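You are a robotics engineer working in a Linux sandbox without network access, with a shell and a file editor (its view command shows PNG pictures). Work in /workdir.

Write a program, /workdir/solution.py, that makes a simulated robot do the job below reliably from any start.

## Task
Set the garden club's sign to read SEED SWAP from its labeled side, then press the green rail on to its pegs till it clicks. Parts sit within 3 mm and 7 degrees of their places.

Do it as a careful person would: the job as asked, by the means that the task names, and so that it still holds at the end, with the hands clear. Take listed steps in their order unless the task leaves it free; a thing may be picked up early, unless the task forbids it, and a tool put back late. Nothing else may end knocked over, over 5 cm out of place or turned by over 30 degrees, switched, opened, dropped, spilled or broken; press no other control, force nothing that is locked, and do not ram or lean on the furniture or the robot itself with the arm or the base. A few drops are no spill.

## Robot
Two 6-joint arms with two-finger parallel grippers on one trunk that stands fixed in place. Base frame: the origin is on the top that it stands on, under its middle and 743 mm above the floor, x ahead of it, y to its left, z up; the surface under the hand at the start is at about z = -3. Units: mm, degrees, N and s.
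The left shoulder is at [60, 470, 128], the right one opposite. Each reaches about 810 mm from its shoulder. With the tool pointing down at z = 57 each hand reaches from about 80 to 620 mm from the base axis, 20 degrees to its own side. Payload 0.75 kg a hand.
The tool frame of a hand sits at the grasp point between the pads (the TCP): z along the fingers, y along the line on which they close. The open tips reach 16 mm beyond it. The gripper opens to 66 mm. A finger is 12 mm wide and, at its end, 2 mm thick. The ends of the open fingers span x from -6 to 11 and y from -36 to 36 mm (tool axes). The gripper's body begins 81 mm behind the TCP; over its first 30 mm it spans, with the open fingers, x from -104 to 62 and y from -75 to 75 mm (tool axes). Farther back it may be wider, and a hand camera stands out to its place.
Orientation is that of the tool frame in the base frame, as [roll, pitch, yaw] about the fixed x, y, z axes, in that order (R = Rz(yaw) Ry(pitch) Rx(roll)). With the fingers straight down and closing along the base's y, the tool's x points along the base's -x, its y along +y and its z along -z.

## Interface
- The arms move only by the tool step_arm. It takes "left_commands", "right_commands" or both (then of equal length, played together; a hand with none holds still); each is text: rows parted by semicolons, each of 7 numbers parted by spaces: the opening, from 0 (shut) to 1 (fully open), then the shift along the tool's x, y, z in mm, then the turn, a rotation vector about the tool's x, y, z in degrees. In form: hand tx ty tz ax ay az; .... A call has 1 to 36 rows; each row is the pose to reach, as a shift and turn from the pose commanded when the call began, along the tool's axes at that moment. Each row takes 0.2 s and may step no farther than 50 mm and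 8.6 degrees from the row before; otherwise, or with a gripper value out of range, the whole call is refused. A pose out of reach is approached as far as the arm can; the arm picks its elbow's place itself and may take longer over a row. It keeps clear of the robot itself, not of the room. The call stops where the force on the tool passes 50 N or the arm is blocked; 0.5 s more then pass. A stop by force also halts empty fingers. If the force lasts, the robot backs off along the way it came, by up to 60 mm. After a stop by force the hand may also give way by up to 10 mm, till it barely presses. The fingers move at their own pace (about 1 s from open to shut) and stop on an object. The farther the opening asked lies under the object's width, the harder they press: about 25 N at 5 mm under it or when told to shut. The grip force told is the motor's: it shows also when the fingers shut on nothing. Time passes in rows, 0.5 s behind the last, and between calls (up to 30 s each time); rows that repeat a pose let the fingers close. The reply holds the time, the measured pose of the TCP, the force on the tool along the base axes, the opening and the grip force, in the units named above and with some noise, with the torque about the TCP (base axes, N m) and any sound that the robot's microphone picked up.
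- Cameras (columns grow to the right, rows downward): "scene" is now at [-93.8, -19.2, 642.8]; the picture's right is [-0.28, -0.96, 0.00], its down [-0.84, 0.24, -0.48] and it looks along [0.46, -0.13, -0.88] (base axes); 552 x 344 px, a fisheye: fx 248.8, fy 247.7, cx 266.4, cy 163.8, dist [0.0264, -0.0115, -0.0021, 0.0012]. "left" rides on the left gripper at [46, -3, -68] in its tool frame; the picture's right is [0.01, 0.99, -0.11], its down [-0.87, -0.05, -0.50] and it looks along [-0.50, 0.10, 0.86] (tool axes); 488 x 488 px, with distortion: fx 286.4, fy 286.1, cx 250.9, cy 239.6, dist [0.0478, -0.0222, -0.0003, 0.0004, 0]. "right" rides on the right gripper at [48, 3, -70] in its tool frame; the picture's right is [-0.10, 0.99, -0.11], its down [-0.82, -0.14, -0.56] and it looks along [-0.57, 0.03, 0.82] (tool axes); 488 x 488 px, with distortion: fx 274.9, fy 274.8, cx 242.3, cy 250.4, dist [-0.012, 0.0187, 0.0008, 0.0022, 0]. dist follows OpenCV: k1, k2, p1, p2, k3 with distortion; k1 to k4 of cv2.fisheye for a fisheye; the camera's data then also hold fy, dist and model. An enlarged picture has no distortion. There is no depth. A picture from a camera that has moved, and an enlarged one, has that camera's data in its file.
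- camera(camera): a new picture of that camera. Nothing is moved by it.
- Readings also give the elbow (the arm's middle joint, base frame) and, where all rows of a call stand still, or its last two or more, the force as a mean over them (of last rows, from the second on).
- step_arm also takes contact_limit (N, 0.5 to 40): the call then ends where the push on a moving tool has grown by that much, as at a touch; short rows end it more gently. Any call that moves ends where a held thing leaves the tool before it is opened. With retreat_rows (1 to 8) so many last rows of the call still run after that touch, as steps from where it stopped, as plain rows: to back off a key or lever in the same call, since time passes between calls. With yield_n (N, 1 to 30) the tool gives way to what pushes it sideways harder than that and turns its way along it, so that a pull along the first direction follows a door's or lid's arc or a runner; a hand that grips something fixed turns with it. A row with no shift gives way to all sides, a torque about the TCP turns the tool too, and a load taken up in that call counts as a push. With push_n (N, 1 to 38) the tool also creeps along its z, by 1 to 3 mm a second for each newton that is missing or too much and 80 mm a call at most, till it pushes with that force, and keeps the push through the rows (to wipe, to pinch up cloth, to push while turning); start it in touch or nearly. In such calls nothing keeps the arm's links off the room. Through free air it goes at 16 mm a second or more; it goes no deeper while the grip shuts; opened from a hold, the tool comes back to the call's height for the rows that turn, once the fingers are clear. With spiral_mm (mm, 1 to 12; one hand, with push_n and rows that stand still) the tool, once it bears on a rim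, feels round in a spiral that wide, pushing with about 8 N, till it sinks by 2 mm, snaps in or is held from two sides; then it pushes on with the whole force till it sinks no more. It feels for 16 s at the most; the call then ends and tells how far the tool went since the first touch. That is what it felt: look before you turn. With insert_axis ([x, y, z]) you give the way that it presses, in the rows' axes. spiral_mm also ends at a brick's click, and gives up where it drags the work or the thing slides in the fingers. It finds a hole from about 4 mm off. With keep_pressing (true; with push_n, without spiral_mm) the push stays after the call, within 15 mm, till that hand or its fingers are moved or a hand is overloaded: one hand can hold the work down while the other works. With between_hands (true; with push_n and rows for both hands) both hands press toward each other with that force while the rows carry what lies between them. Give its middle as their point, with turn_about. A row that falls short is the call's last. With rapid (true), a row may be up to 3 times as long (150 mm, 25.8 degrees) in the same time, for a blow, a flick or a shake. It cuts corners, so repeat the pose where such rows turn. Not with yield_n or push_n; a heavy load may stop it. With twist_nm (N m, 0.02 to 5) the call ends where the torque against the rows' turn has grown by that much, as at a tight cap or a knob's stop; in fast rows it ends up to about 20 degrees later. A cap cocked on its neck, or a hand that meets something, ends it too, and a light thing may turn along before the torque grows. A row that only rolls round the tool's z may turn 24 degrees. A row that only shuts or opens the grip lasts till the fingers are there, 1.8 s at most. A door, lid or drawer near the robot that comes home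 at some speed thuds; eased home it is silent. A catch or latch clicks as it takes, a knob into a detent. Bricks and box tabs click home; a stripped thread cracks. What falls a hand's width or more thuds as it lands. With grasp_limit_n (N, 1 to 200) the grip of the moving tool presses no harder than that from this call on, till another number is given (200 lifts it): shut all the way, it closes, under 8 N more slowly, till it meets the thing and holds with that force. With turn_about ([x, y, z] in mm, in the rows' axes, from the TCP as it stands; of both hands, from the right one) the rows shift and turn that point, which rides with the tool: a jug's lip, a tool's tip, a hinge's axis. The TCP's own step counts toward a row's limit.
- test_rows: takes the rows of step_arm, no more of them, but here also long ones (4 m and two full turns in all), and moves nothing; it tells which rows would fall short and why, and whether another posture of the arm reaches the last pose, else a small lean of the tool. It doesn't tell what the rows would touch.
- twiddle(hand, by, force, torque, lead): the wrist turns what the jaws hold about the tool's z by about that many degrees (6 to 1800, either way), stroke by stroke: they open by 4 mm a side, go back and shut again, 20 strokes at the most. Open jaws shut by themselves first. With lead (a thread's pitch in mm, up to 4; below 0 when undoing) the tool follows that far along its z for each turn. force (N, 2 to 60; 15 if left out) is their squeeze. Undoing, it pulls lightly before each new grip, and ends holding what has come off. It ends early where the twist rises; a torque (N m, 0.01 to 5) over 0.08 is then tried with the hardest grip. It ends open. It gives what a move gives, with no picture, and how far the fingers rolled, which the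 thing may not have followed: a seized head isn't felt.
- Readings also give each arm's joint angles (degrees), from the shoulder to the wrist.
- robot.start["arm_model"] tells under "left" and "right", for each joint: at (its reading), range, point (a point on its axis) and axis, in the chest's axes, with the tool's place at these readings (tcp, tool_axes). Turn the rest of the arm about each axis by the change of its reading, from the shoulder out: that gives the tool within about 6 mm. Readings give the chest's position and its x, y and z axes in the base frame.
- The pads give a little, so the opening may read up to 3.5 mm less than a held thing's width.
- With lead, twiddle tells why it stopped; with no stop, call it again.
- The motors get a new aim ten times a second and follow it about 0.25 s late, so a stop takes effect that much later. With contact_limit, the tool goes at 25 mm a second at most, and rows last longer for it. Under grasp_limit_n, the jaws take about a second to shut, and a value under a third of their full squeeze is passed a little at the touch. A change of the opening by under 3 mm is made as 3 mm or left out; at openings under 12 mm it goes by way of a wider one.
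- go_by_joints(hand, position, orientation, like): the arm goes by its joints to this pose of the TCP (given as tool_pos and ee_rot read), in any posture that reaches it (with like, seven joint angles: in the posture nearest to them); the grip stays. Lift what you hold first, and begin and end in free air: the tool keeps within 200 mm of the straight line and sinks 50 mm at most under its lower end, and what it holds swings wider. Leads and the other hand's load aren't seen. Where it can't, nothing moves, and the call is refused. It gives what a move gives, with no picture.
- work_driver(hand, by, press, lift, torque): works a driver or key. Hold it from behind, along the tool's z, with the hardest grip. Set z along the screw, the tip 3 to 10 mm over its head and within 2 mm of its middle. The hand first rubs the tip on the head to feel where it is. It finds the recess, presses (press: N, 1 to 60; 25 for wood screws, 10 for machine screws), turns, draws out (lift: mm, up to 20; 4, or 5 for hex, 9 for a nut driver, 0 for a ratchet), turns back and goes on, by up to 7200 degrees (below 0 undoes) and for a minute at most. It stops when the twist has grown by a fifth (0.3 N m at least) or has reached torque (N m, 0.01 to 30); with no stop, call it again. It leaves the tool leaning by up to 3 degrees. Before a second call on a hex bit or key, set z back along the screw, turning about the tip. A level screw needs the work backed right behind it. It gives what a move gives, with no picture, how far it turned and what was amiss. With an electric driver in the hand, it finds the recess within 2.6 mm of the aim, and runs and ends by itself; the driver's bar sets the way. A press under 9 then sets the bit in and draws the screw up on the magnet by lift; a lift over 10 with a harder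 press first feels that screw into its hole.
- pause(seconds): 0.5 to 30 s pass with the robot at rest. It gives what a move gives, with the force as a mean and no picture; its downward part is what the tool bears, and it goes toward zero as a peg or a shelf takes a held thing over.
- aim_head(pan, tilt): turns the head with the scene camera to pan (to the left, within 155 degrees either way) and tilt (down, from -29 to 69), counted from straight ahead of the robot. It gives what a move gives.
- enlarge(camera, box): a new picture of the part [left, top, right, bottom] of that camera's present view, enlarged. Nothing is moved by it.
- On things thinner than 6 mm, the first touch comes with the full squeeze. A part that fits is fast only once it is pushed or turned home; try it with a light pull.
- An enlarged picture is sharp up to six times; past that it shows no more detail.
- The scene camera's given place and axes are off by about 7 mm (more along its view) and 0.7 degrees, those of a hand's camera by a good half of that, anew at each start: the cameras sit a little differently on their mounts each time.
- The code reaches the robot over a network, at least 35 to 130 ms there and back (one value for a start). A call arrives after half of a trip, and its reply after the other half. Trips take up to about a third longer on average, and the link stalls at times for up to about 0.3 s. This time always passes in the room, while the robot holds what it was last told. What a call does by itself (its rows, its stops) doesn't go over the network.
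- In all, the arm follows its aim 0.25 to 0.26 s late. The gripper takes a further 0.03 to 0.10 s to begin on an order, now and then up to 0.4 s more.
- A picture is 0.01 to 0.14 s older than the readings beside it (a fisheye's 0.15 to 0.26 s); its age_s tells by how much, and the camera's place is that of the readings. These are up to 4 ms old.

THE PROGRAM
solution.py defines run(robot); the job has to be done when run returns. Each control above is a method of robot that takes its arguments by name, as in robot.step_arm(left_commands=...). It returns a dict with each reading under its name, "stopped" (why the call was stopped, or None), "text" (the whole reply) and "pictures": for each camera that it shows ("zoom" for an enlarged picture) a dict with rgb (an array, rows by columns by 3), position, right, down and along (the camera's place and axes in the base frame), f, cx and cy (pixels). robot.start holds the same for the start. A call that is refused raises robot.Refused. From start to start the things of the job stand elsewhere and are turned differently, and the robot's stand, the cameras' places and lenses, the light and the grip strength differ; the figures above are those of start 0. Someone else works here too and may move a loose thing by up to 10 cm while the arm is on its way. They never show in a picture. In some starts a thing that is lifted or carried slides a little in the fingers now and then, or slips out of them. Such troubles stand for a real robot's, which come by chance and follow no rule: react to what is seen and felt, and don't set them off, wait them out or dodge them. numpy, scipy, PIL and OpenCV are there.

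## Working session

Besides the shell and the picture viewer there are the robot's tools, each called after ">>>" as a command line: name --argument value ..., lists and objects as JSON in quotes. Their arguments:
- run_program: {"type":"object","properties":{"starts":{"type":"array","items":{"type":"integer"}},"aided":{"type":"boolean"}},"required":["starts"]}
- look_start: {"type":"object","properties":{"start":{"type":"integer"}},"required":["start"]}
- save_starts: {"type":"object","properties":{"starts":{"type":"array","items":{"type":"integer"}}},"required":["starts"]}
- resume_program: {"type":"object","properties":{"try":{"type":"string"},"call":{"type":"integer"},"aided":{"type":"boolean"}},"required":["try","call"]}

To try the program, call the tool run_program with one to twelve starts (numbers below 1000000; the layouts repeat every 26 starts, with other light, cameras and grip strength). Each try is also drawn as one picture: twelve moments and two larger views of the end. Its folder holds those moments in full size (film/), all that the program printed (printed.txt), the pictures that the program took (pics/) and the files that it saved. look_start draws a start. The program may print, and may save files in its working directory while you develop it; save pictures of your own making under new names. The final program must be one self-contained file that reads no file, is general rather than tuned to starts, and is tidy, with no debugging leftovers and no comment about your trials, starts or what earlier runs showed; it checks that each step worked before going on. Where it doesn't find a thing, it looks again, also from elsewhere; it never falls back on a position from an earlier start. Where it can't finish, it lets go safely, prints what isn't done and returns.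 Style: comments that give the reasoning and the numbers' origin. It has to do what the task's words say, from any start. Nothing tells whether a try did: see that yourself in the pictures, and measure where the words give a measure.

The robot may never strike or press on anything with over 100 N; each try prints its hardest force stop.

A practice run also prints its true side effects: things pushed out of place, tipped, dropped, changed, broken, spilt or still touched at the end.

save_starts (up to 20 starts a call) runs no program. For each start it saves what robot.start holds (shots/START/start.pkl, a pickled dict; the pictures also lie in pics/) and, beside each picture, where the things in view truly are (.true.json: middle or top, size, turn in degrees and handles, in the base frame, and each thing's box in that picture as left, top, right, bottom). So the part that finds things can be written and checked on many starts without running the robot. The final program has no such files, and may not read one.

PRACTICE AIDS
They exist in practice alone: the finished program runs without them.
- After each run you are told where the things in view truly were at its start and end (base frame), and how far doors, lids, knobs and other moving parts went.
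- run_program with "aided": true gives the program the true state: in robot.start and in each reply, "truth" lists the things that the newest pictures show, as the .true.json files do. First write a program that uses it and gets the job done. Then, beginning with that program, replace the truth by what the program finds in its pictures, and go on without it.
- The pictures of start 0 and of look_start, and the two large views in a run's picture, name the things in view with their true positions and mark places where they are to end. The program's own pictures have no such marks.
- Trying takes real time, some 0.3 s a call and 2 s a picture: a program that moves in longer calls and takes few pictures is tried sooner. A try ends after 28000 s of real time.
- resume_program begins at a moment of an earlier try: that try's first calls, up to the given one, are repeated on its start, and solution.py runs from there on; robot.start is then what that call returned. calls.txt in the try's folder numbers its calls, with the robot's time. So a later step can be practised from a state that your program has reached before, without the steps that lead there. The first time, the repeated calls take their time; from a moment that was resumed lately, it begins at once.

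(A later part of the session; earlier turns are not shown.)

View /workdir/tmp/g0.png

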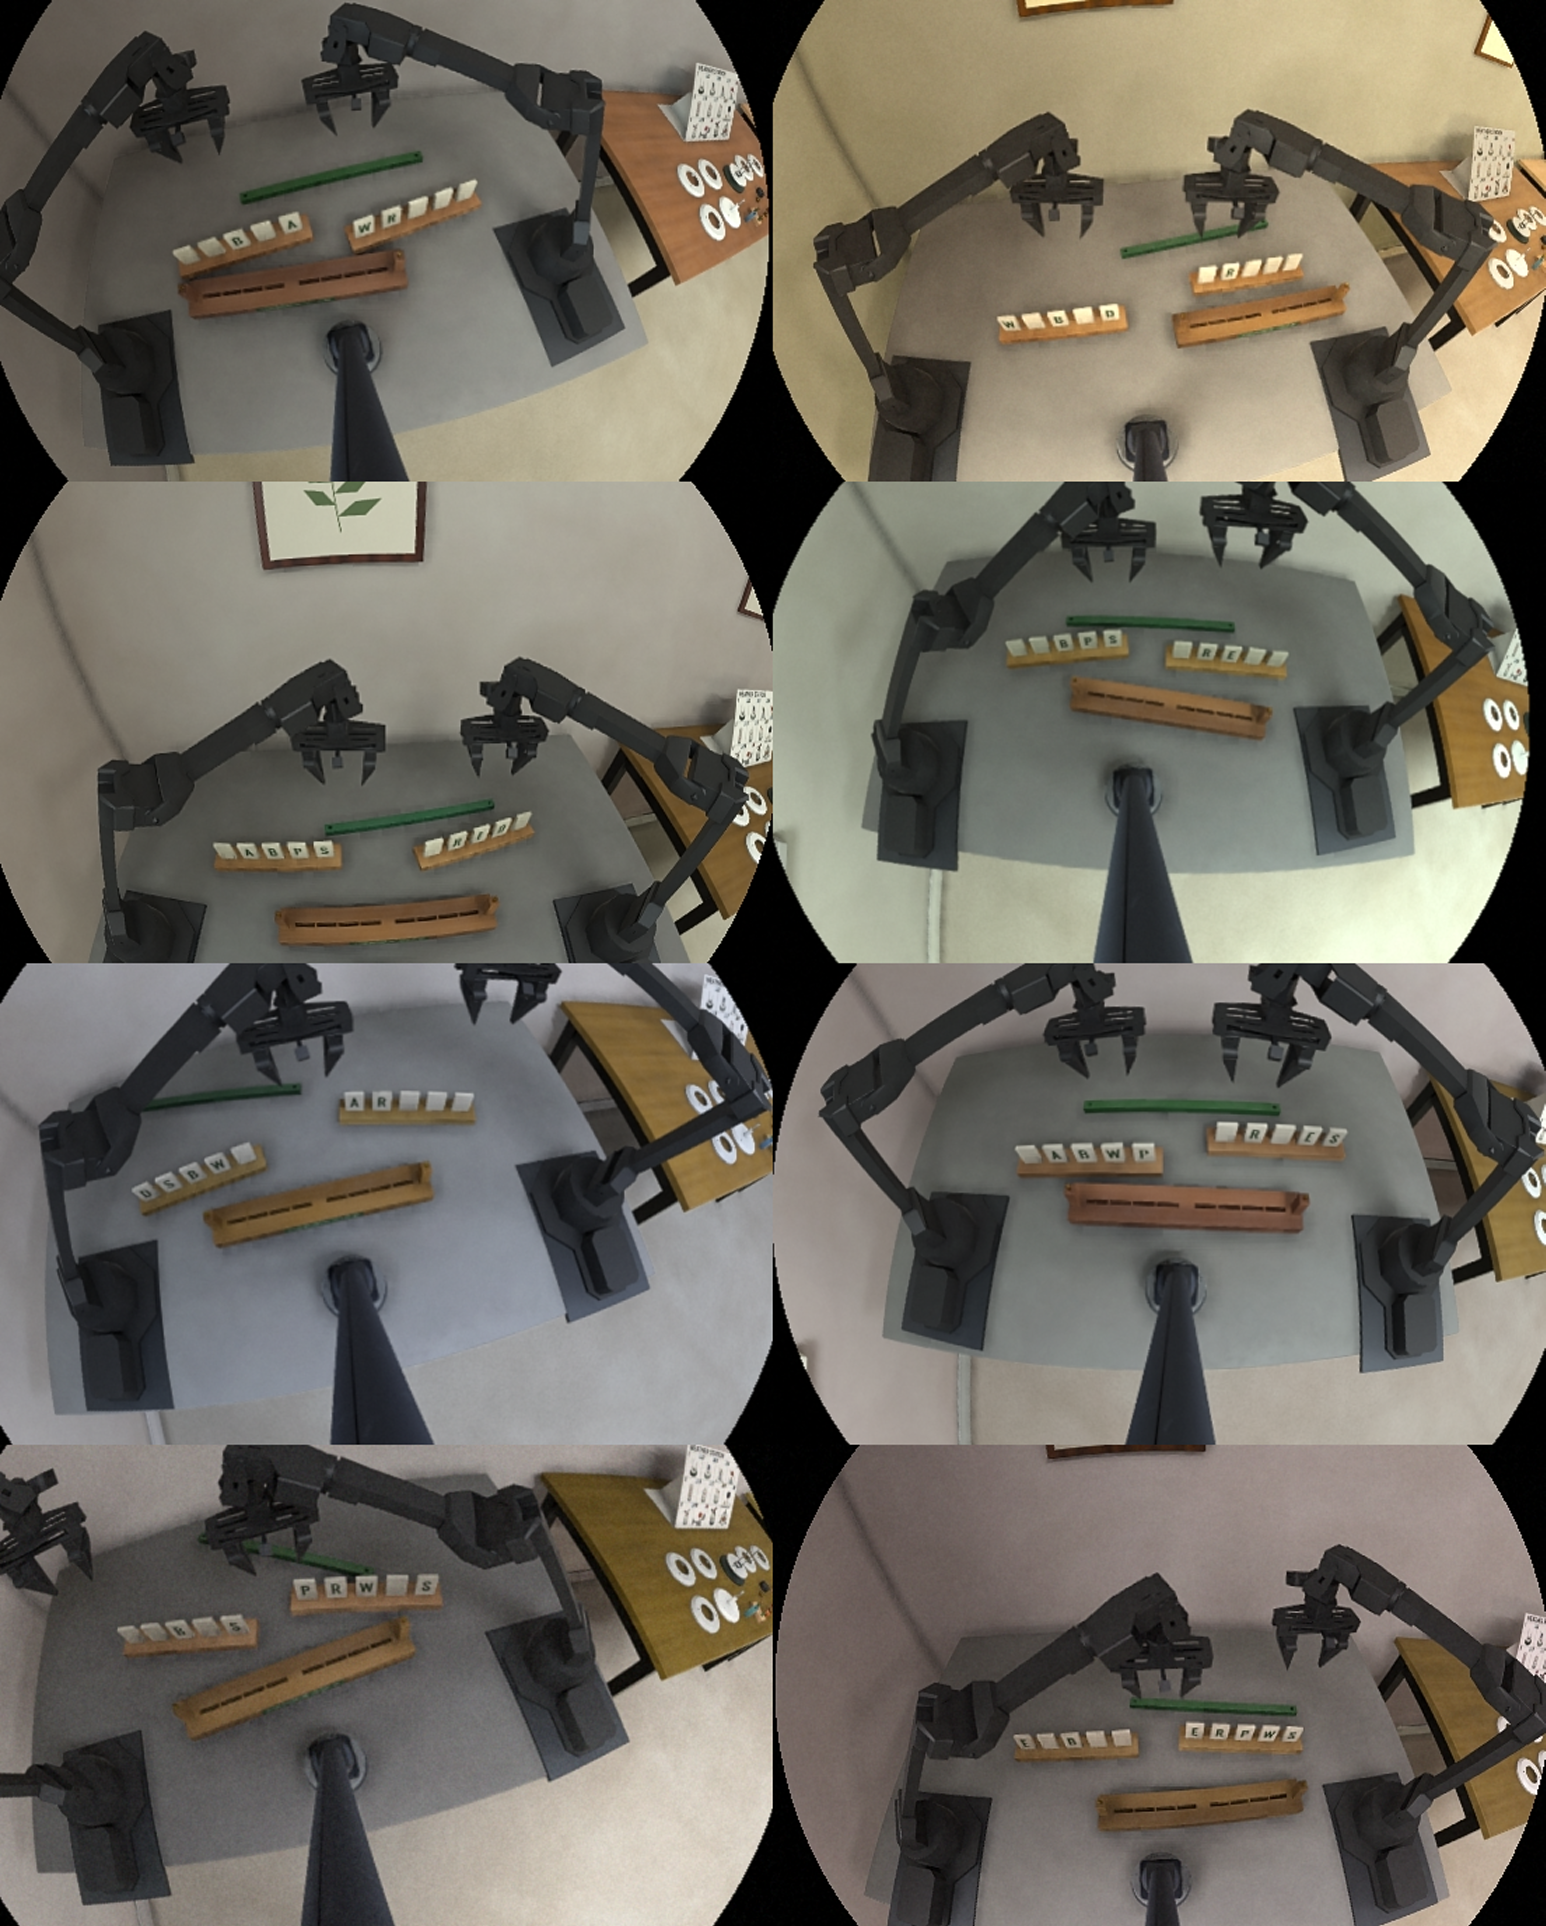

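```bash
cd /workdir && mkdir -p dev && cat > dev/explore_lib.py <<'EOF'
import numpy as np, cv2, pickle, time
from scipy.spatial.transform import Rotation as Rot, Slerp

def rpy(a): return Rot.from_euler('xyz', a, degrees=True).as_matrix()
def rv(v): return Rot.from_rotvec(v, degrees=True).as_matrix()
DOWN = np.diag([-1.0, 1.0, -1.0])
def down(psi, tilt=0): return rv([0,0,psi]) @ DOWN @ rv([0,tilt,0])
LOG=[]
def log(tag, r):
    LOG.append((tag, r))
def dump():
    pickle.dump(LOG, open('log.pkl','wb'))

class Arm:
    def __init__(s, robot, name):
        s.robot, s.name = robot, name
        s.read(robot.start)
        s.cp, s.cR = s.p.copy(), s.R.copy()
        s.open = 1.0
    def read(s, r):
        s.p = np.array(r[s.name+'_tool_pos']); s.R = rpy(r[s.name+'_ee_rot'])
        s.f = np.array(r[s.name+'_wrist_force']); s.w = r[s.name+'_gripper_width']
        s.q = np.array(r[s.name+'_joint angles'])
    def move(s, p=None, R=None, opening=None, step=30, hold=1, tag='', **kw):
        p = s.cp if p is None else np.array(p, float); R = s.cR if R is None else R
        if opening is not None: s.open = opening
        d = s.cR.T @ (p - s.cp); w = Rot.from_matrix(s.cR.T @ R).as_rotvec(degrees=True)
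        n = int(max(1, np.ceil(np.linalg.norm(d)/step), np.ceil(np.linalg.norm(w)/8)))
        rows = [[s.open, *(d*min(k,n)/n), *(w*min(k,n)/n)] for k in range(1, n+1+hold)]
        t0=time.time()
        r = s.robot.step_arm(**{s.name+'_commands': '; '.join(' '.join(f'{x:.3f}' for x in row) for row in rows)}, **kw)
        s.cp, s.cR = p, R
        s.read(r)
        e = Rot.from_matrix(s.R @ R.T).as_rotvec(degrees=True)
        print(f"{tag} {s.name} t={r['time']} cmd={p.round(1)} err={(s.p-p).round(1)} rot={e.round(1)} f={s.f} w={s.w} q={s.q} stop={r['stopped']} pics={list(r.get('pictures',{}))} real={time.time()-t0:.1f}")
        log(tag or 'move', r)
        return r
EOF
cat dev/explore_lib.py > solution.py && cat >> solution.py <<'EOF'

def run(robot):
    log('start', robot.start)
    L, R = Arm(robot,'left'), Arm(robot,'right')
    for box in ([115,150,215,240],[205,150,305,240],[240,110,350,190],[160,90,310,160]):
        t0=time.time()
        r = robot.enlarge(camera='scene', box=box); log('zoom', r)
        print(time.time()-t0, r['text'], {k:(v if k!='rgb' else v.shape) for k,v in r['pictures']['zoom'].items()})
    r = R.move([330,-300,250]); print(r['text'])
    L.move([150,150,220], down(-96))
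    log('L', robot.camera(camera='left'))
    L.move([150,100,130])
    log('L', robot.camera(camera='left'))
    r=robot.enlarge(camera='left', box=[150,100,350,300]); log('Lz', r); print(r['text'], {k:(v if k!='rgb' else v.shape) for k,v in r['pictures']['zoom'].items()})
    L.move([135,-60,130])
    log('L', robot.camera(camera='left'))
    L.move([135,-60,200])
    L.move([267,175,200], down(-87))
    L.move([267,175,120], opening=0.4, hold=4)
    log('L', robot.camera(camera='left'))
    L.move(opening=0, hold=4)
    log('L', robot.camera(camera='left'))
    L.move([267,175,200], opening=1)
    L.move([330,175,180], down(-177))
    log('L', robot.camera(camera='left'))
    L.move([330,100,150], down(-177,-25))
    log('L', robot.camera(camera='left'))
    log('S', robot.camera(camera='scene'))
    dump()
EOF
```

```text
(no output)
```

>>> run_program --starts '[0]' --aided true

```text
start 0: the program ran to its end; ended at 26 s after 24 calls; force stops 0; side effects: none; picture: runs/003_start0/film.png
truly, at the start (base frame, mm): sign stand middle [150.0, 81.0, 46.0], turned -96.0 degrees; letter p tile middle [261.0, 293.0, 40.0], turned 93.0 degrees; letter e tile middle [264.0, 234.0, 40.0], turned 93.0 degrees; letter s tile middle [245.0, -260.0, 40.0], turned 98.0 degrees; letter w tile middle [225.0, -84.0, 40.0], turned -82.0 degrees; letter d tile middle [251.0, -319.0, 40.0], turned 96.0 degrees; letter s tile middle [238.0, -201.0, 40.0], turned 96.0 degrees; letter a tile middle [274.0, 57.0, 40.0], turned -88.0 degrees; letter e tile middle [271.0, 116.0, 40.0], turned 92.0 degrees; top rail middle [397.0, -52.0, 7.0], turned -90.0 degrees; letter r tile middle [232.0, -143.0, 40.0], turned -84.0 degrees; letter b tile middle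 [267.0, 175.0, 40.0], turned -87.0 degrees; letter holder middle [238.0, -201.0, 8.0], turned -84.0 degrees; letter holder middle [267.0, 175.0, 8.0], turned -87.0 degrees
truly, at the end (base frame, mm): sign stand middle [150.0, 81.0, 46.0], turned -96.0 degrees; letter p tile middle [261.0, 293.0, 40.0], turned 93.0 degrees; letter e tile middle [264.0, 234.0, 40.0], turned 93.0 degrees; letter s tile middle [245.0, -260.0, 40.0], turned 98.0 degrees; letter w tile middle [225.0, -84.0, 40.0], turned -82.0 degrees; letter d tile middle [251.0, -319.0, 40.0], turned 96.0 degrees; letter s tile middle [238.0, -201.0, 40.0], turned 96.0 degrees; letter a tile middle [274.0, 57.0, 40.0], turned -88.0 degrees; letter e tile middle [271.0, 116.0, 40.0], turned 92.0 degrees; top rail middle [397.0, -52.0, 7.0], turned -90.0 degrees; letter b tile middle [267.0, 175.0, 40.0], turned -87.0 degrees; letter holder middle [267.0, 175.0, 8.0], turned -87.0 degrees; letter holder middle [238.0, -201.0, 8.0], turned -84.0 degrees; letter r tile middle [232.0, -143.0, 40.0], turned -84.0 degrees
t_force: [9.6, 6.1, 2.9]
right_wrist_torque: [0.2, -0.19, 0.01]
right_gripper_width: 66.0
right_gripper_force: 0.0
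right_joint angles: [32.2, -6.6, 0.0, 93.5, 0.1, 93.9, 32.1]
right_elbow: [81.1, -457.1, 432.9]
right joints allow a turn about the tool's z of: [140.0, -200.0]
chest position: [0.0, 0.0, 127.9]
chest axes: [[1.0, 0.0, 0.0], [0.0, 1.0, 0.0], [0.0, 0.0, 1.0]]
head pan, tilt: [-16.1, 61.4]
 left t=6.1 cmd=[150. 150. 220.] err=[ 1.2 -1.6 -2.2] rot=[ 0.5 -0.2  0.3] f=[  3.5 -10.6   3.7] w=66.0 q=[ 74.4  -4.5   0.   97.2  -0.4  87.7 -21.4] stop=None pics=[] real=2.2
 left t=7.9 cmd=[150. 100. 130.] err=[ 1.9 -0.7  3.6] rot=[-0.5 -0.5  0. ] f=[ 0.  -0.3  5. ] w=66.0 q=[ 76.3   6.4   0.  100.3  -0.4  72.8 -19.7] stop=None pics=[] real=1.2
2.45 times; it has an f, cx and cy of its own {'position': array([153.2, 146.2, 200.3]), 'right': array([ 0.9884, -0.0958,  0.1177]), 'down': array([-0.1425, -0.8526,  0.5028]), 'along': array([ 0.0522, -0.5137, -0.8563]), 'f': 703.0, 'cx': 246.2, 'cy': 339.7, 'age_s': 0.049, 'rgb': (488, 488, 3)}
 left t=10.3 cmd=[135. -60. 130.] err=[ 1.4  0.5 -0.8] rot=[ 0.1 -0.4 -0.1] f=[-2.2 17.6 -5. ] w=66.0 q=[ 81.9  39.    0.   50.1  -0.4  91.  -14.2] stop=None pics=[] real=1.4
 left t=11.8 cmd=[135. -60. 200.] err=[ 1.5 -0.7 -0.6] rot=[-0.  -0.4 -0. ] f=[-2.8 19.8 -6.9] w=66.0 q=[ 82.   44.6   0.   26.1  -0.4 109.3 -14.2] stop=None pics=[] real=1.0
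 left t=14.5 cmd=[267. 175. 200.] err=[ 0.7 -0.9 -3.3] rot=[0.5 0.4 0.3] f=[ 7.1 -9.8  3.2] w=66.0 q=[ 54.9   1.1   0.   94.7   0.   84.8 -31.8] stop=None pics=[] real=2.1
 left t=16.5 cmd=[267. 175. 120.] err=[ 0.8 -0.6  5.1] rot=[-0.6 -0.4  0.2] f=[ 1.2 -1.8  5. ] w=26.0 q=[ 5.490e+01  3.200e+00  0.000e+00  1.062e+02 -1.000e-01  7.000e+01
 -3.190e+01] stop=None pics=[] real=1.2
 left t=18.7 cmd=[267. 175. 120.] err=[ 1.  -0.6  4.4] rot=[-0.4 -0.5  0.2] f=[-0.7 -0.7  4.2] w=0.0 q=[ 55.    3.3   0.  106.2  -0.2  70.  -31.8] stop=None pics=[] real=1.3
 left t=20.3 cmd=[267. 175. 200.] err=[-0.3  0.4 -7.1] rot=[0.7 0.3 0.3] f=[ 1.2 -1.7 -6.3] w=66.0 q=[ 55.    0.9   0.   95.7  -0.1  84.2 -31.8] stop=None pics=[] real=1.0
 left t=23.5 cmd=[330. 175. 180.] err=[-2.1  0.9  0.8] rot=[ 0.2  0.2 -0. ] f=[-7.4  7.4 -3.4] w=66.0 q=[  47.6    8.1    0.    88.8    0.    83.3 -129.4] stop=None pics=[] real=2.1
 left t=25.3 cmd=[330. 100. 150.] err=[ 0.  -0.5  0.3] rot=[-0.2 -0.3 -0.1] f=[-12.1  11.6  -4. ] w=66.0 q=[  46.    31.9    0.    61.8   18.8  102.3 -129.8] stop=None pics=[] real=1.2
```

```bash
cd /workdir && ls -R runs/003_start0 | head -80; head -c 3000 runs/003_start0/printed.txt; cat runs/003_start0/calls.txt | cut -c1-200
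```

```text
runs/003_start0:
calls.txt
film
film.png
log.pkl
pics
printed.txt
solution.py

runs/003_start0/film:
00_0s.png
01_6s.png
02_6s.png
03_12s.png
04_12s.png
05_19s.png
06_19s.png
07_25s.png
08_25s.png
09_26s.png
10_26s.png
11_26s.png

runs/003_start0/pics:
000_left.json
000_left.png
000_right.json
000_right.png
000_scene.json
000_scene.png
001_zoom.json
001_zoom.png
002_zoom.json
002_zoom.png
003_zoom.json
003_zoom.png
004_zoom.json
004_zoom.png
008_left.json
008_left.png
010_left.json
010_left.png
011_zoom.json
011_zoom.png
013_left.json
013_left.png
018_left.json
018_left.png
021_left.json
021_left.png
024_left.json
024_left.png
027_left.json
027_left.png
028_scene.json
028_scene.png
0.8523917198181152 4.39 times; it has an f, cx and cy of its own {'position': array([-93.8, -19.2, 642.8]), 'right': array([-0.2781, -0.9606,  0.    ]), 'down': array([-0.8433,  0.2441, -0.4788]), 'along': array([ 0.4599, -0.1331, -0.8779]), 'f': 1091.9, 'cx': 780.5, 'cy': 113.1, 'age_s': 0.193, 'rgb': (552, 552, 3)}
0.7092423439025879 5.27 times; it has an f, cx and cy of its own {'position': array([-93.8, -19.2, 642.8]), 'right': array([-0.2781, -0.9606,  0.    ]), 'down': array([-0.8433,  0.2442, -0.4788]), 'along': array([ 0.4599, -0.1332, -0.8779]), 'f': 1311.5, 'cx': 340.2, 'cy': 101.0, 'age_s': 0.187, 'rgb': (552, 552, 3)}
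0.6886069774627686 4.80 times; it has an f, cx and cy of its own {'position': array([-93.8, -19.2, 642.8]), 'right': array([-0.2781, -0.9606,  0.    ]), 'down': array([-0.8433,  0.2441, -0.4788]), 'along': array([ 0.4599, -0.1331, -0.8779]), 'f': 1194.9, 'cx': 129.1, 'cy': 346.5, 'age_s': 0.2, 'rgb': (552, 552, 3)}
0.6917452812194824 3.42 times; it has an f, cx and cy of its own {'position': array([-93.8, -19.2, 642.8]), 'right': array([-0.2781, -0.9606,  0.    ]), 'down': array([-0.8433,  0.2441, -0.4788]), 'along': array([ 0.4599, -0.1331, -0.8779]), 'f': 850.1, 'cx': 397.2, 'cy': 420.9, 'age_s': 0.174, 'rgb': (552, 552, 3)}
 right t=2.9 cmd=[ 330. -300.  250.] err=[ 1.8  2.  -0.8] rot=[ 0.4  0.1 -0.1] f=[9.6 6.1 2.9] w=66.0 q=[32.2 -6.6  0.  93.5  0.1 93.9 32.1] stop=None pics=[] real=1.6
time: 2.9
left_tool_pos: [311.1, 167.2, 271.7]
left_ee_rot: [179.3, -0.6, 179.7]
left_wrist_force: [-0.5, 3.5, -2.4]
left_wrist_torque: [-0.15, -0.03, -0.02]
left_gripper_width: 66.0
left_gripper_force: 0.1
left_joint angles: [50.3, 8.2, 0.0, 71.2, 0.1, 101.5, 50.0]
left_elbow: [124.9, 391.9, 416.0]
right_tool_pos: [331.8, -298.0, 249.2]
right_ee_rot: [-179.7, -0.7, -179.9]
right_wrist_force: [9.6, 6.1, 2.9]
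right_wrist_torque: [0.2, -0.19, 0.01]
right_gripper_width: 66.0
right_gripper_force: 0.0
right_joint angles: [32.2, -6.6, 0.0, 93.5, 0.1, 93.9, 32.1]
right_elbow: [81.1, -457.1, 432.9]
right joints allow a turn about the tool's z of: [140.0, -200.0]
chest position: [0.0, 0.0, 127.9]
chest axes: [[1.0, 0.0, 0.0], [0.0, 1.0, 0.0], [0.0, 0.0, 1.0]]
head pan, tilt: [-16.1, 61.4]
 left t=6.1 cmd=[150. 150. 220.] err=[ 1.2 -1.6 -2.2] rot=[ 0.5 -0.2  0.3] f=[  3.5 -10.6   3.7] w=66.0 q=[ 74.4  -4.5   0.   97.2  -0.4  87.7 -21.4] stop=None pics=[] real=2.2
 left t=7.9 cmd=[150. 100. 130.] err=[ 1.9 -0.7  3.6] rot=[-0.5 -0.5  0. ] f=[ 0.  -0.3  5. ] w=66.0 q=[ 76.3   6.4   0.  100.3  -0.4  72.8 -19.7] stop=None pics=[] real=1.2
2.45 times; it has an f, cx and cy of its own {'position': array([153.2, 146.2, 200.3]), 'right': array([ 0.9884, -0.0958,  0.1177]), 'down': array([-0.1425, -0.8526,  0.5028]), 'along': array([ 0.0522, -0.5137, -0.8563]), 'f': 703.0, 'cx': 246.2, 'cy': 339.7, 'age_s': 0.049, 'rgb': (488, 488, 3)}
 left t=10.3 cmd=[135. -60. 130.] err=[ 1.4  0.5 -0.8] rot=[ 0.1 -0.4 -0.1] f=[-2.2 17.6 -5. ] w=66.0 q=[ 81.9  39.   1 0.1 s enlarge
2 0.3 s enlarge
3 0.4 s enlarge
4 0.6 s enlarge
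5 2.9 s step_arm
6 6.1 s step_arm
7 6.2 s camera
8 7.9 s step_arm
9 8.1 s camera
10 8.2 s enlarge
11 10.3 s step_arm
12 10.4 s camera
13 11.8 s step_arm
14 14.5 s step_arm
15 16.5 s step_arm
16 16.6 s camera
17 18.7 s step_arm
18 18.8 s camera
19 20.3 s step_arm
20 23.5 s step_arm
21 23.7 s camera
22 25.3 s step_arm
23 25.4 s camera
24 25.6 s camera
```

View /workdir/runs/003_start0/film.png

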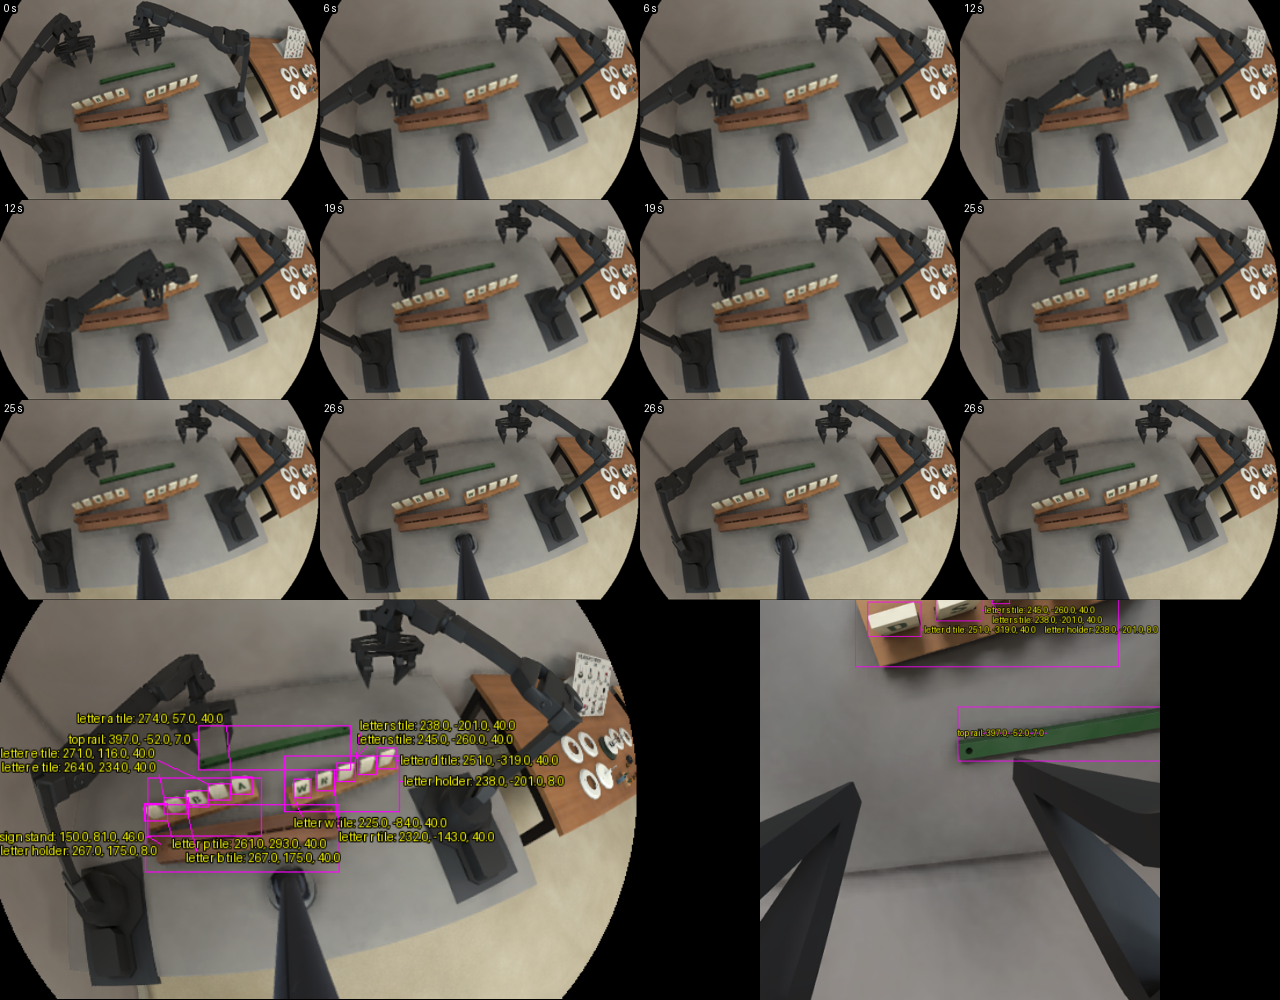

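```bash
cd /workdir && cat > dev/mont.py <<'EOF'
import sys, cv2, numpy as np, os
def mont(ims, out, cols=3, size=None, names=None):
    size = size or max(max(i.shape[:2]) for i in ims)
    cells=[]
    for k,i in enumerate(ims):
        if i.ndim==2: i=cv2.cvtColor(i,cv2.COLOR_GRAY2BGR)
        s=size/max(i.shape[:2]); i=cv2.resize(i,None,fx=s,fy=s,interpolation=cv2.INTER_AREA if s<1 else cv2.INTER_CUBIC)
        c=np.zeros((size,size,3),np.uint8); c[:min(size,i.shape[0]),:min(size,i.shape[1])]=i[:size,:size]
        if names: cv2.putText(c,str(names[k]),(3,14),0,0.45,(0,255,255),1)
        cells.append(c)
    while len(cells)%cols: cells.append(np.zeros_like(cells[0]))
    cv2.imwrite(out,np.vstack([np.hstack(cells[i:i+cols]) for i in range(0,len(cells),cols)]))
if __name__=='__main__':
    out,cols,size=sys.argv[1],int(sys.argv[2]),int(sys.argv[3]); fs=sys.argv[4:]
    mont([cv2.imread(f) for f in fs],out,cols,size,[os.path.basename(f) for f in fs])
EOF
P=runs/003_start0/pics; python3 dev/mont.py tmp/a.png 2 552 $P/00[1-4]_zoom.png; python3 dev/mont.py tmp/b.png 3 488 $P/008_left.png $P/01*.png $P/02*left.png
```

```text
(no output)
```

View /workdir/tmp/a.png

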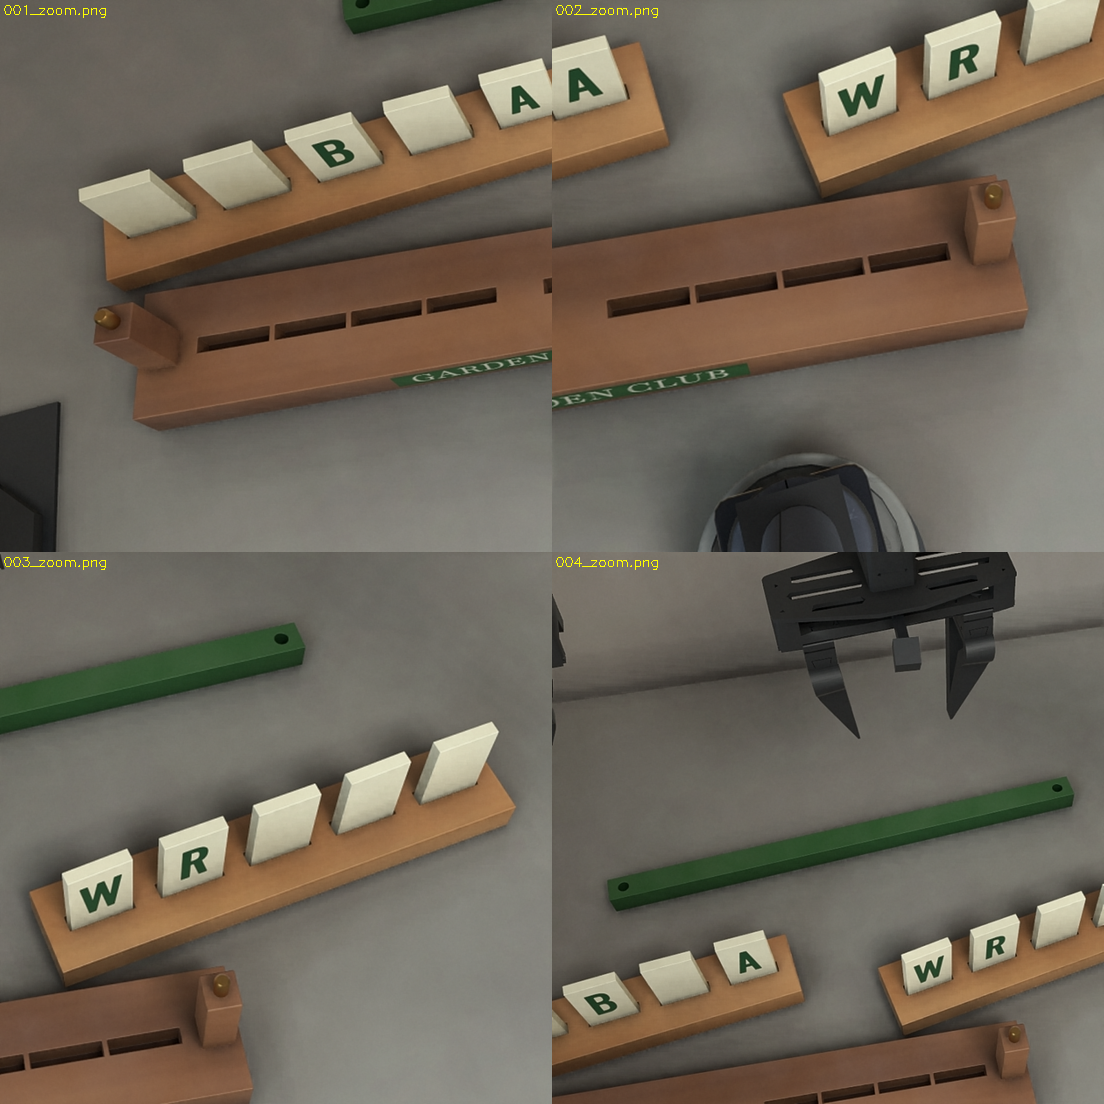

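View /workdir/tmp/b.png

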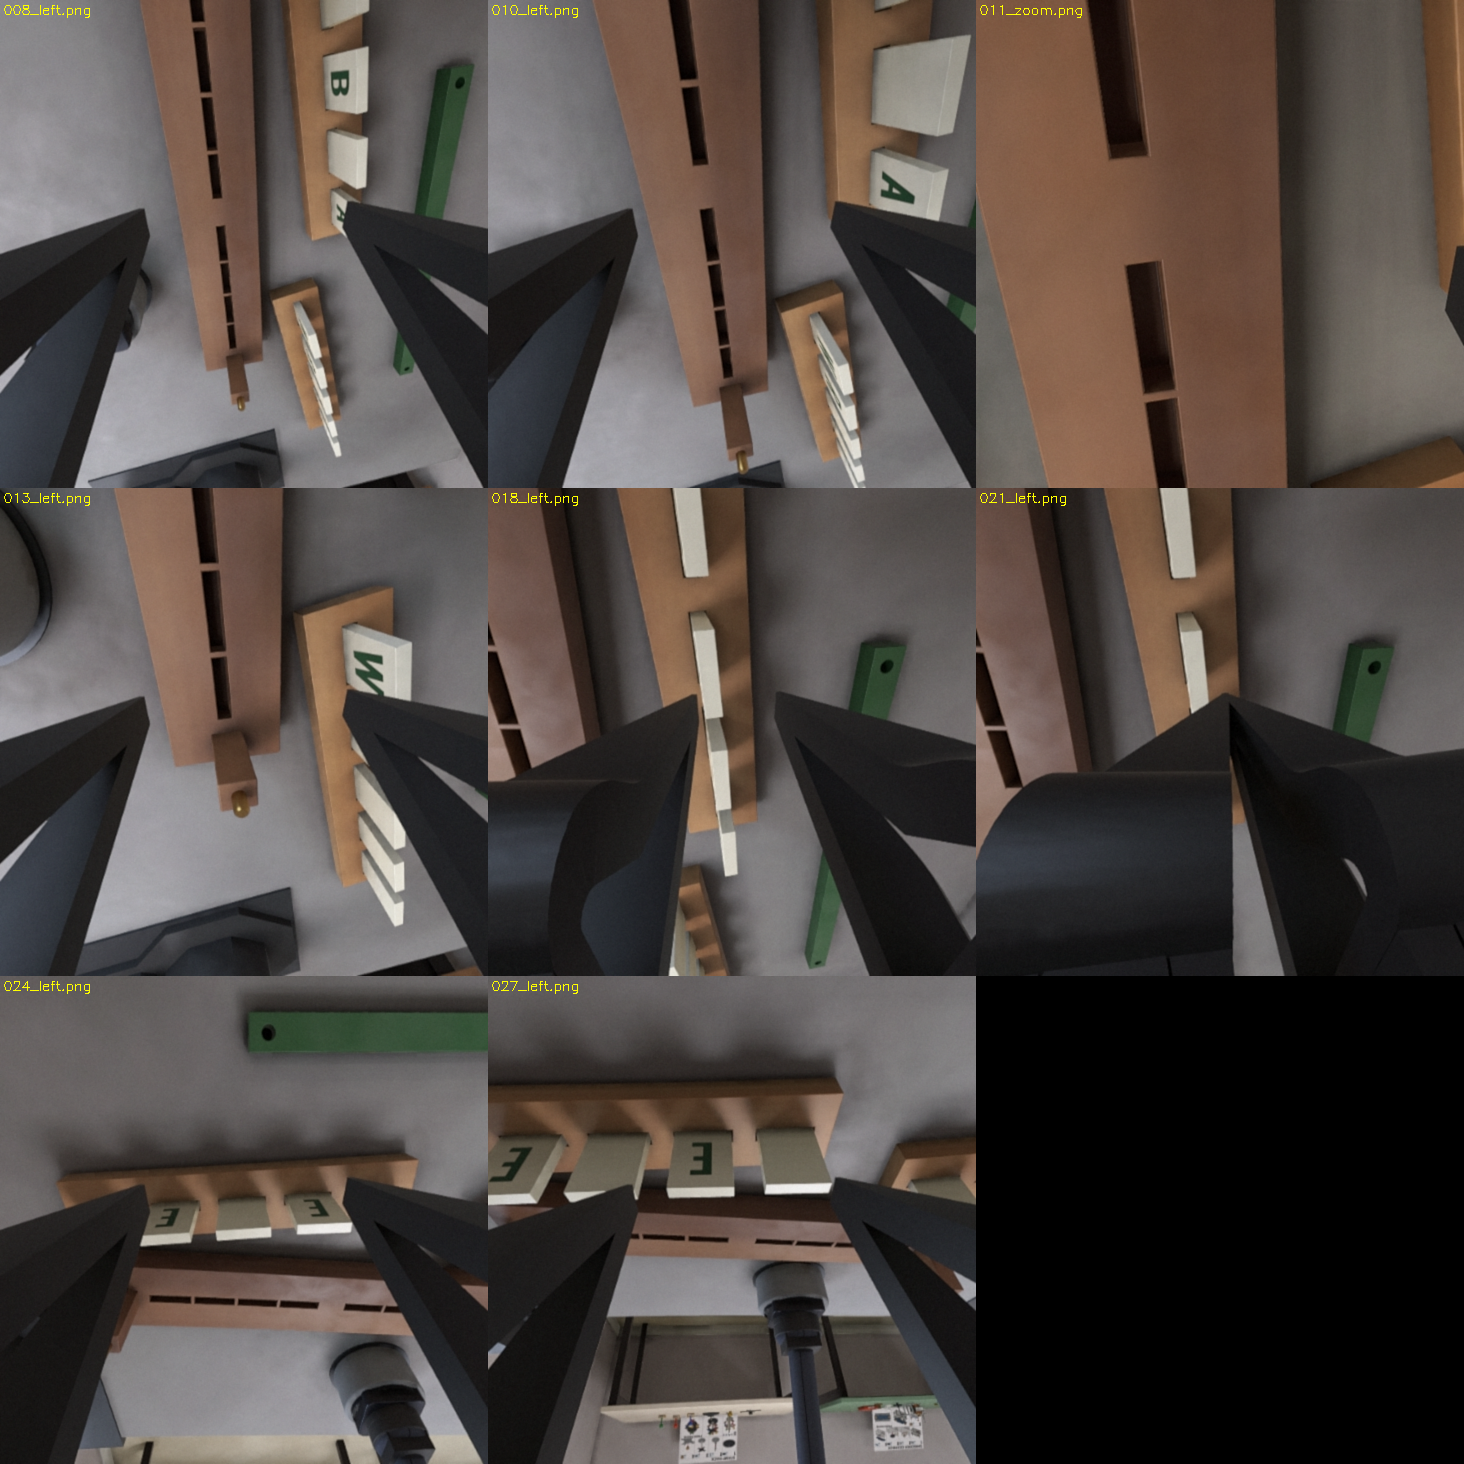

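```bash
cd /workdir && cat dev/explore_lib.py > solution.py && cat >> solution.py <<'EOF'

def run(robot):
    log('start', robot.start)
    L, R = Arm(robot,'left'), Arm(robot,'right')
    def pic(tag, *boxes, cam='left'):
        log(tag, robot.camera(camera=cam))
        for b in boxes: log(tag+'z', robot.enlarge(camera=cam, box=b))
    R.move([250,-480,300]); L.move([250,480,300])
    log('head', robot.aim_head(pan=0, tilt=60))
    pic('S', [110,70,430,270], [110,80,280,250], [260,80,430,250], cam='scene')
    L.move([170,260,220], down(-96))
    L.move([172,262,140])
    pic('post', [170,0,330,160])
    L.move([160,150,140])
    L.move([160,150,65])
    pic('slot', [170,0,330,160],[170,140,330,300])
    L.move([160,150,140])
    L.move([190,200,140], down(-186))
    pic('side')
    L.move([170,190,70], down(-186))
    pic('side', [170,60,330,220])
    L.move([170,190,150], down(-186))
    L.move([230,290,140], down(-186))
    pic('postside', [130,140,370,380])
    L.move([200,200,160], down(-96))
    L.move([150,70,110], down(-96))
    pic('h0')
    base=L.cp.copy()
    for ax in range(3):
        for d in (2,4,6,8,6,4,2,0,-2,-4,-6,-8,-4,0):
            p=base.copy(); p[ax]+=d*(1.6 if ax==2 else 1)
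            L.move(p, tag='hy'); pic('h')
    dump()
EOF
```

```text
(no output)
```

>>> run_program --starts '[0]' --aided true

```text
start 0: the program ran to its end; ended at 82 s after 113 calls; force stops 0; side effects: none; picture: runs/004_start0/film.png
truly, at the start (base frame, mm): sign stand middle [150.0, 81.0, 46.0], turned -96.0 degrees; letter p tile middle [261.0, 293.0, 40.0], turned 93.0 degrees; letter e tile middle [264.0, 234.0, 40.0], turned 93.0 degrees; letter s tile middle [245.0, -260.0, 40.0], turned 98.0 degrees; letter w tile middle [225.0, -84.0, 40.0], turned -82.0 degrees; letter d tile middle [251.0, -319.0, 40.0], turned 96.0 degrees; letter s tile middle [238.0, -201.0, 40.0], turned 96.0 degrees; letter a tile middle [274.0, 57.0, 40.0], turned -88.0 degrees; letter e tile middle [271.0, 116.0, 40.0], turned 92.0 degrees; top rail middle [397.0, -52.0, 7.0], turned -90.0 degrees; letter r tile middle [232.0, -143.0, 40.0], turned -84.0 degrees; letter b tile middle [267.0, 175.0, 40.0], turned -87.0 degrees; letter holder middle [238.0, -201.0, 8.0], turned -84.0 degrees; letter holder middle [267.0, 175.0, 8.0], turned -87.0 degrees
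truly, at the end (base frame, mm): sign stand middle [150.0, 81.0, 46.0], turned -96.0 degrees; letter p tile middle [261.0, 293.0, 40.0], turned 93.0 degrees; letter s tile middle [245.0, -260.0, 40.0], turned 98.0 degrees; letter w tile middle [225.0, -84.0, 40.0], turned -82.0 degrees; letter d tile middle [251.0, -319.0, 40.0], turned 96.0 degrees; letter s tile middle [238.0, -201.0, 40.0], turned 96.0 degrees; letter a tile middle [274.0, 57.0, 40.0], turned -88.0 degrees; letter e tile middle [271.0, 116.0, 40.0], turned 92.0 degrees; top rail middle [397.0, -52.0, 7.0], turned -90.0 degrees; letter holder middle [267.0, 175.0, 8.0], turned -87.0 degrees; letter r tile middle [232.0, -143.0, 40.0], turned -84.0 degrees; letter holder middle [238.0, -201.0, 8.0], turned -84.0 degrees
 70.  113.2] err=[ 0.6 -0.9 -7. ] rot=[ 0.9 -0.2  0.1] f=[ 1.9 -8.9 -4. ] w=66.0 q=[ 77.5  14.1   0.   95.1  -0.4  71.7 -18.3] stop=None pics=[] real=0.7
hy left t=67.4 cmd=[150.   70.  116.4] err=[ 0.2  0.6 -9.4] rot=[ 1.3 -0.1  0.1] f=[ 0.3 -3.5 -5.3] w=66.0 q=[ 77.5  14.    0.   95.1  -0.4  72.2 -18.3] stop=None pics=[] real=0.7
hy left t=68.6 cmd=[150.   70.  119.6] err=[  0.1   1.8 -10. ] rot=[ 1.5 -0.1  0.2] f=[ 1.2 -1.4 -6.5] w=66.0 q=[ 77.5  13.7   0.   94.9  -0.4  72.8 -18.3] stop=None pics=[] real=0.8
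hy left t=69.7 cmd=[150.   70.  122.8] err=[  0.3   1.  -10.4] rot=[ 1.5 -0.1  0.2] f=[-0.1 -1.6 -6.9] w=66.0 q=[ 77.5  13.7   0.   94.4  -0.4  73.3 -18.3] stop=None pics=[] real=2.5
hy left t=70.9 cmd=[150.   70.  119.6] err=[ 0.4  0.3 -7.1] rot=[ 1.3 -0.1  0.2] f=[ 0.9 -7.2 -1.5] w=66.0 q=[ 77.5  13.7   0.   94.4  -0.4  73.2 -18.3] stop=None pics=[] real=0.7
hy left t=72.1 cmd=[150.   70.  116.4] err=[ 0.7 -1.4 -4.2] rot=[ 0.8 -0.3  0.2] f=[  1.3 -11.5   1.1] w=66.0 q=[ 77.5  13.7   0.   94.4  -0.4  72.7 -18.3] stop=None pics=[] real=0.8
hy left t=73.3 cmd=[150.   70.  113.2] err=[ 0.5 -0.8 -3.3] rot=[ 0.7 -0.3  0.2] f=[  1.9 -10.5   1.1] w=66.0 q=[ 77.5  13.7   0.   94.9  -0.4  72.1 -18.3] stop=None pics=[] real=0.7
hy left t=74.5 cmd=[150.  70. 110.] err=[ 0.5 -0.6 -2.7] rot=[ 0.6 -0.3  0.2] f=[ 2.4 -8.5  1.2] w=66.0 q=[ 77.5  13.7   0.   95.4  -0.4  71.4 -18.3] stop=None pics=[] real=0.8
hy left t=75.7 cmd=[150.   70.  106.8] err=[ 0.6 -0.6 -1.3] rot=[ 0.4 -0.3  0.1] f=[ 1.4 -6.   1.7] w=66.0 q=[ 77.5  13.7   0.   95.8  -0.4  70.8 -18.3] stop=None pics=[] real=0.8
hy left t=76.9 cmd=[150.   70.  103.6] err=[ 0.5 -1.2  1.2] rot=[ 0.1 -0.4  0.1] f=[ 1.  -5.2  3.7] w=66.0 q=[ 77.5  13.7   0.   95.9  -0.4  70.4 -18.3] stop=None pics=[] real=0.8
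hy left t=78.0 cmd=[150.   70.  100.4] err=[ 1.  -1.2  2.4] rot=[-0.  -0.4  0.2] f=[ 0.2 -2.2  4.9] w=66.0 q=[ 77.4  13.7   0.   96.4  -0.4  69.8 -18.3] stop=None pics=[] real=0.8
hy left t=79.2 cmd=[150.   70.   97.2] err=[ 1.  -1.   3.4] rot=[-0.3 -0.5  0.2] f=[ 0.7 -1.7  3.8] w=66.0 q=[ 77.4  13.7   0.   96.8  -0.4  69.2 -18.3] stop=None pics=[] real=0.7
hy left t=80.4 cmd=[150.   70.  103.6] err=[ 0.5  0.8 -3. ] rot=[ 0.3 -0.3  0.2] f=[-1.   4.6 -2.3] w=66.0 q=[ 77.4  13.7   0.   96.8  -0.4  69.7 -18.3] stop=None pics=[] real=0.8
hy left t=81.6 cmd=[150.  70. 110.] err=[ 0.3  1.5 -5.7] rot=[ 0.8 -0.2  0.2] f=[-1.7  3.3 -4.7] w=66.0 q=[ 77.4  13.7   0.   96.1  -0.4  71.  -18.3] stop=None pics=[] real=0.7
```

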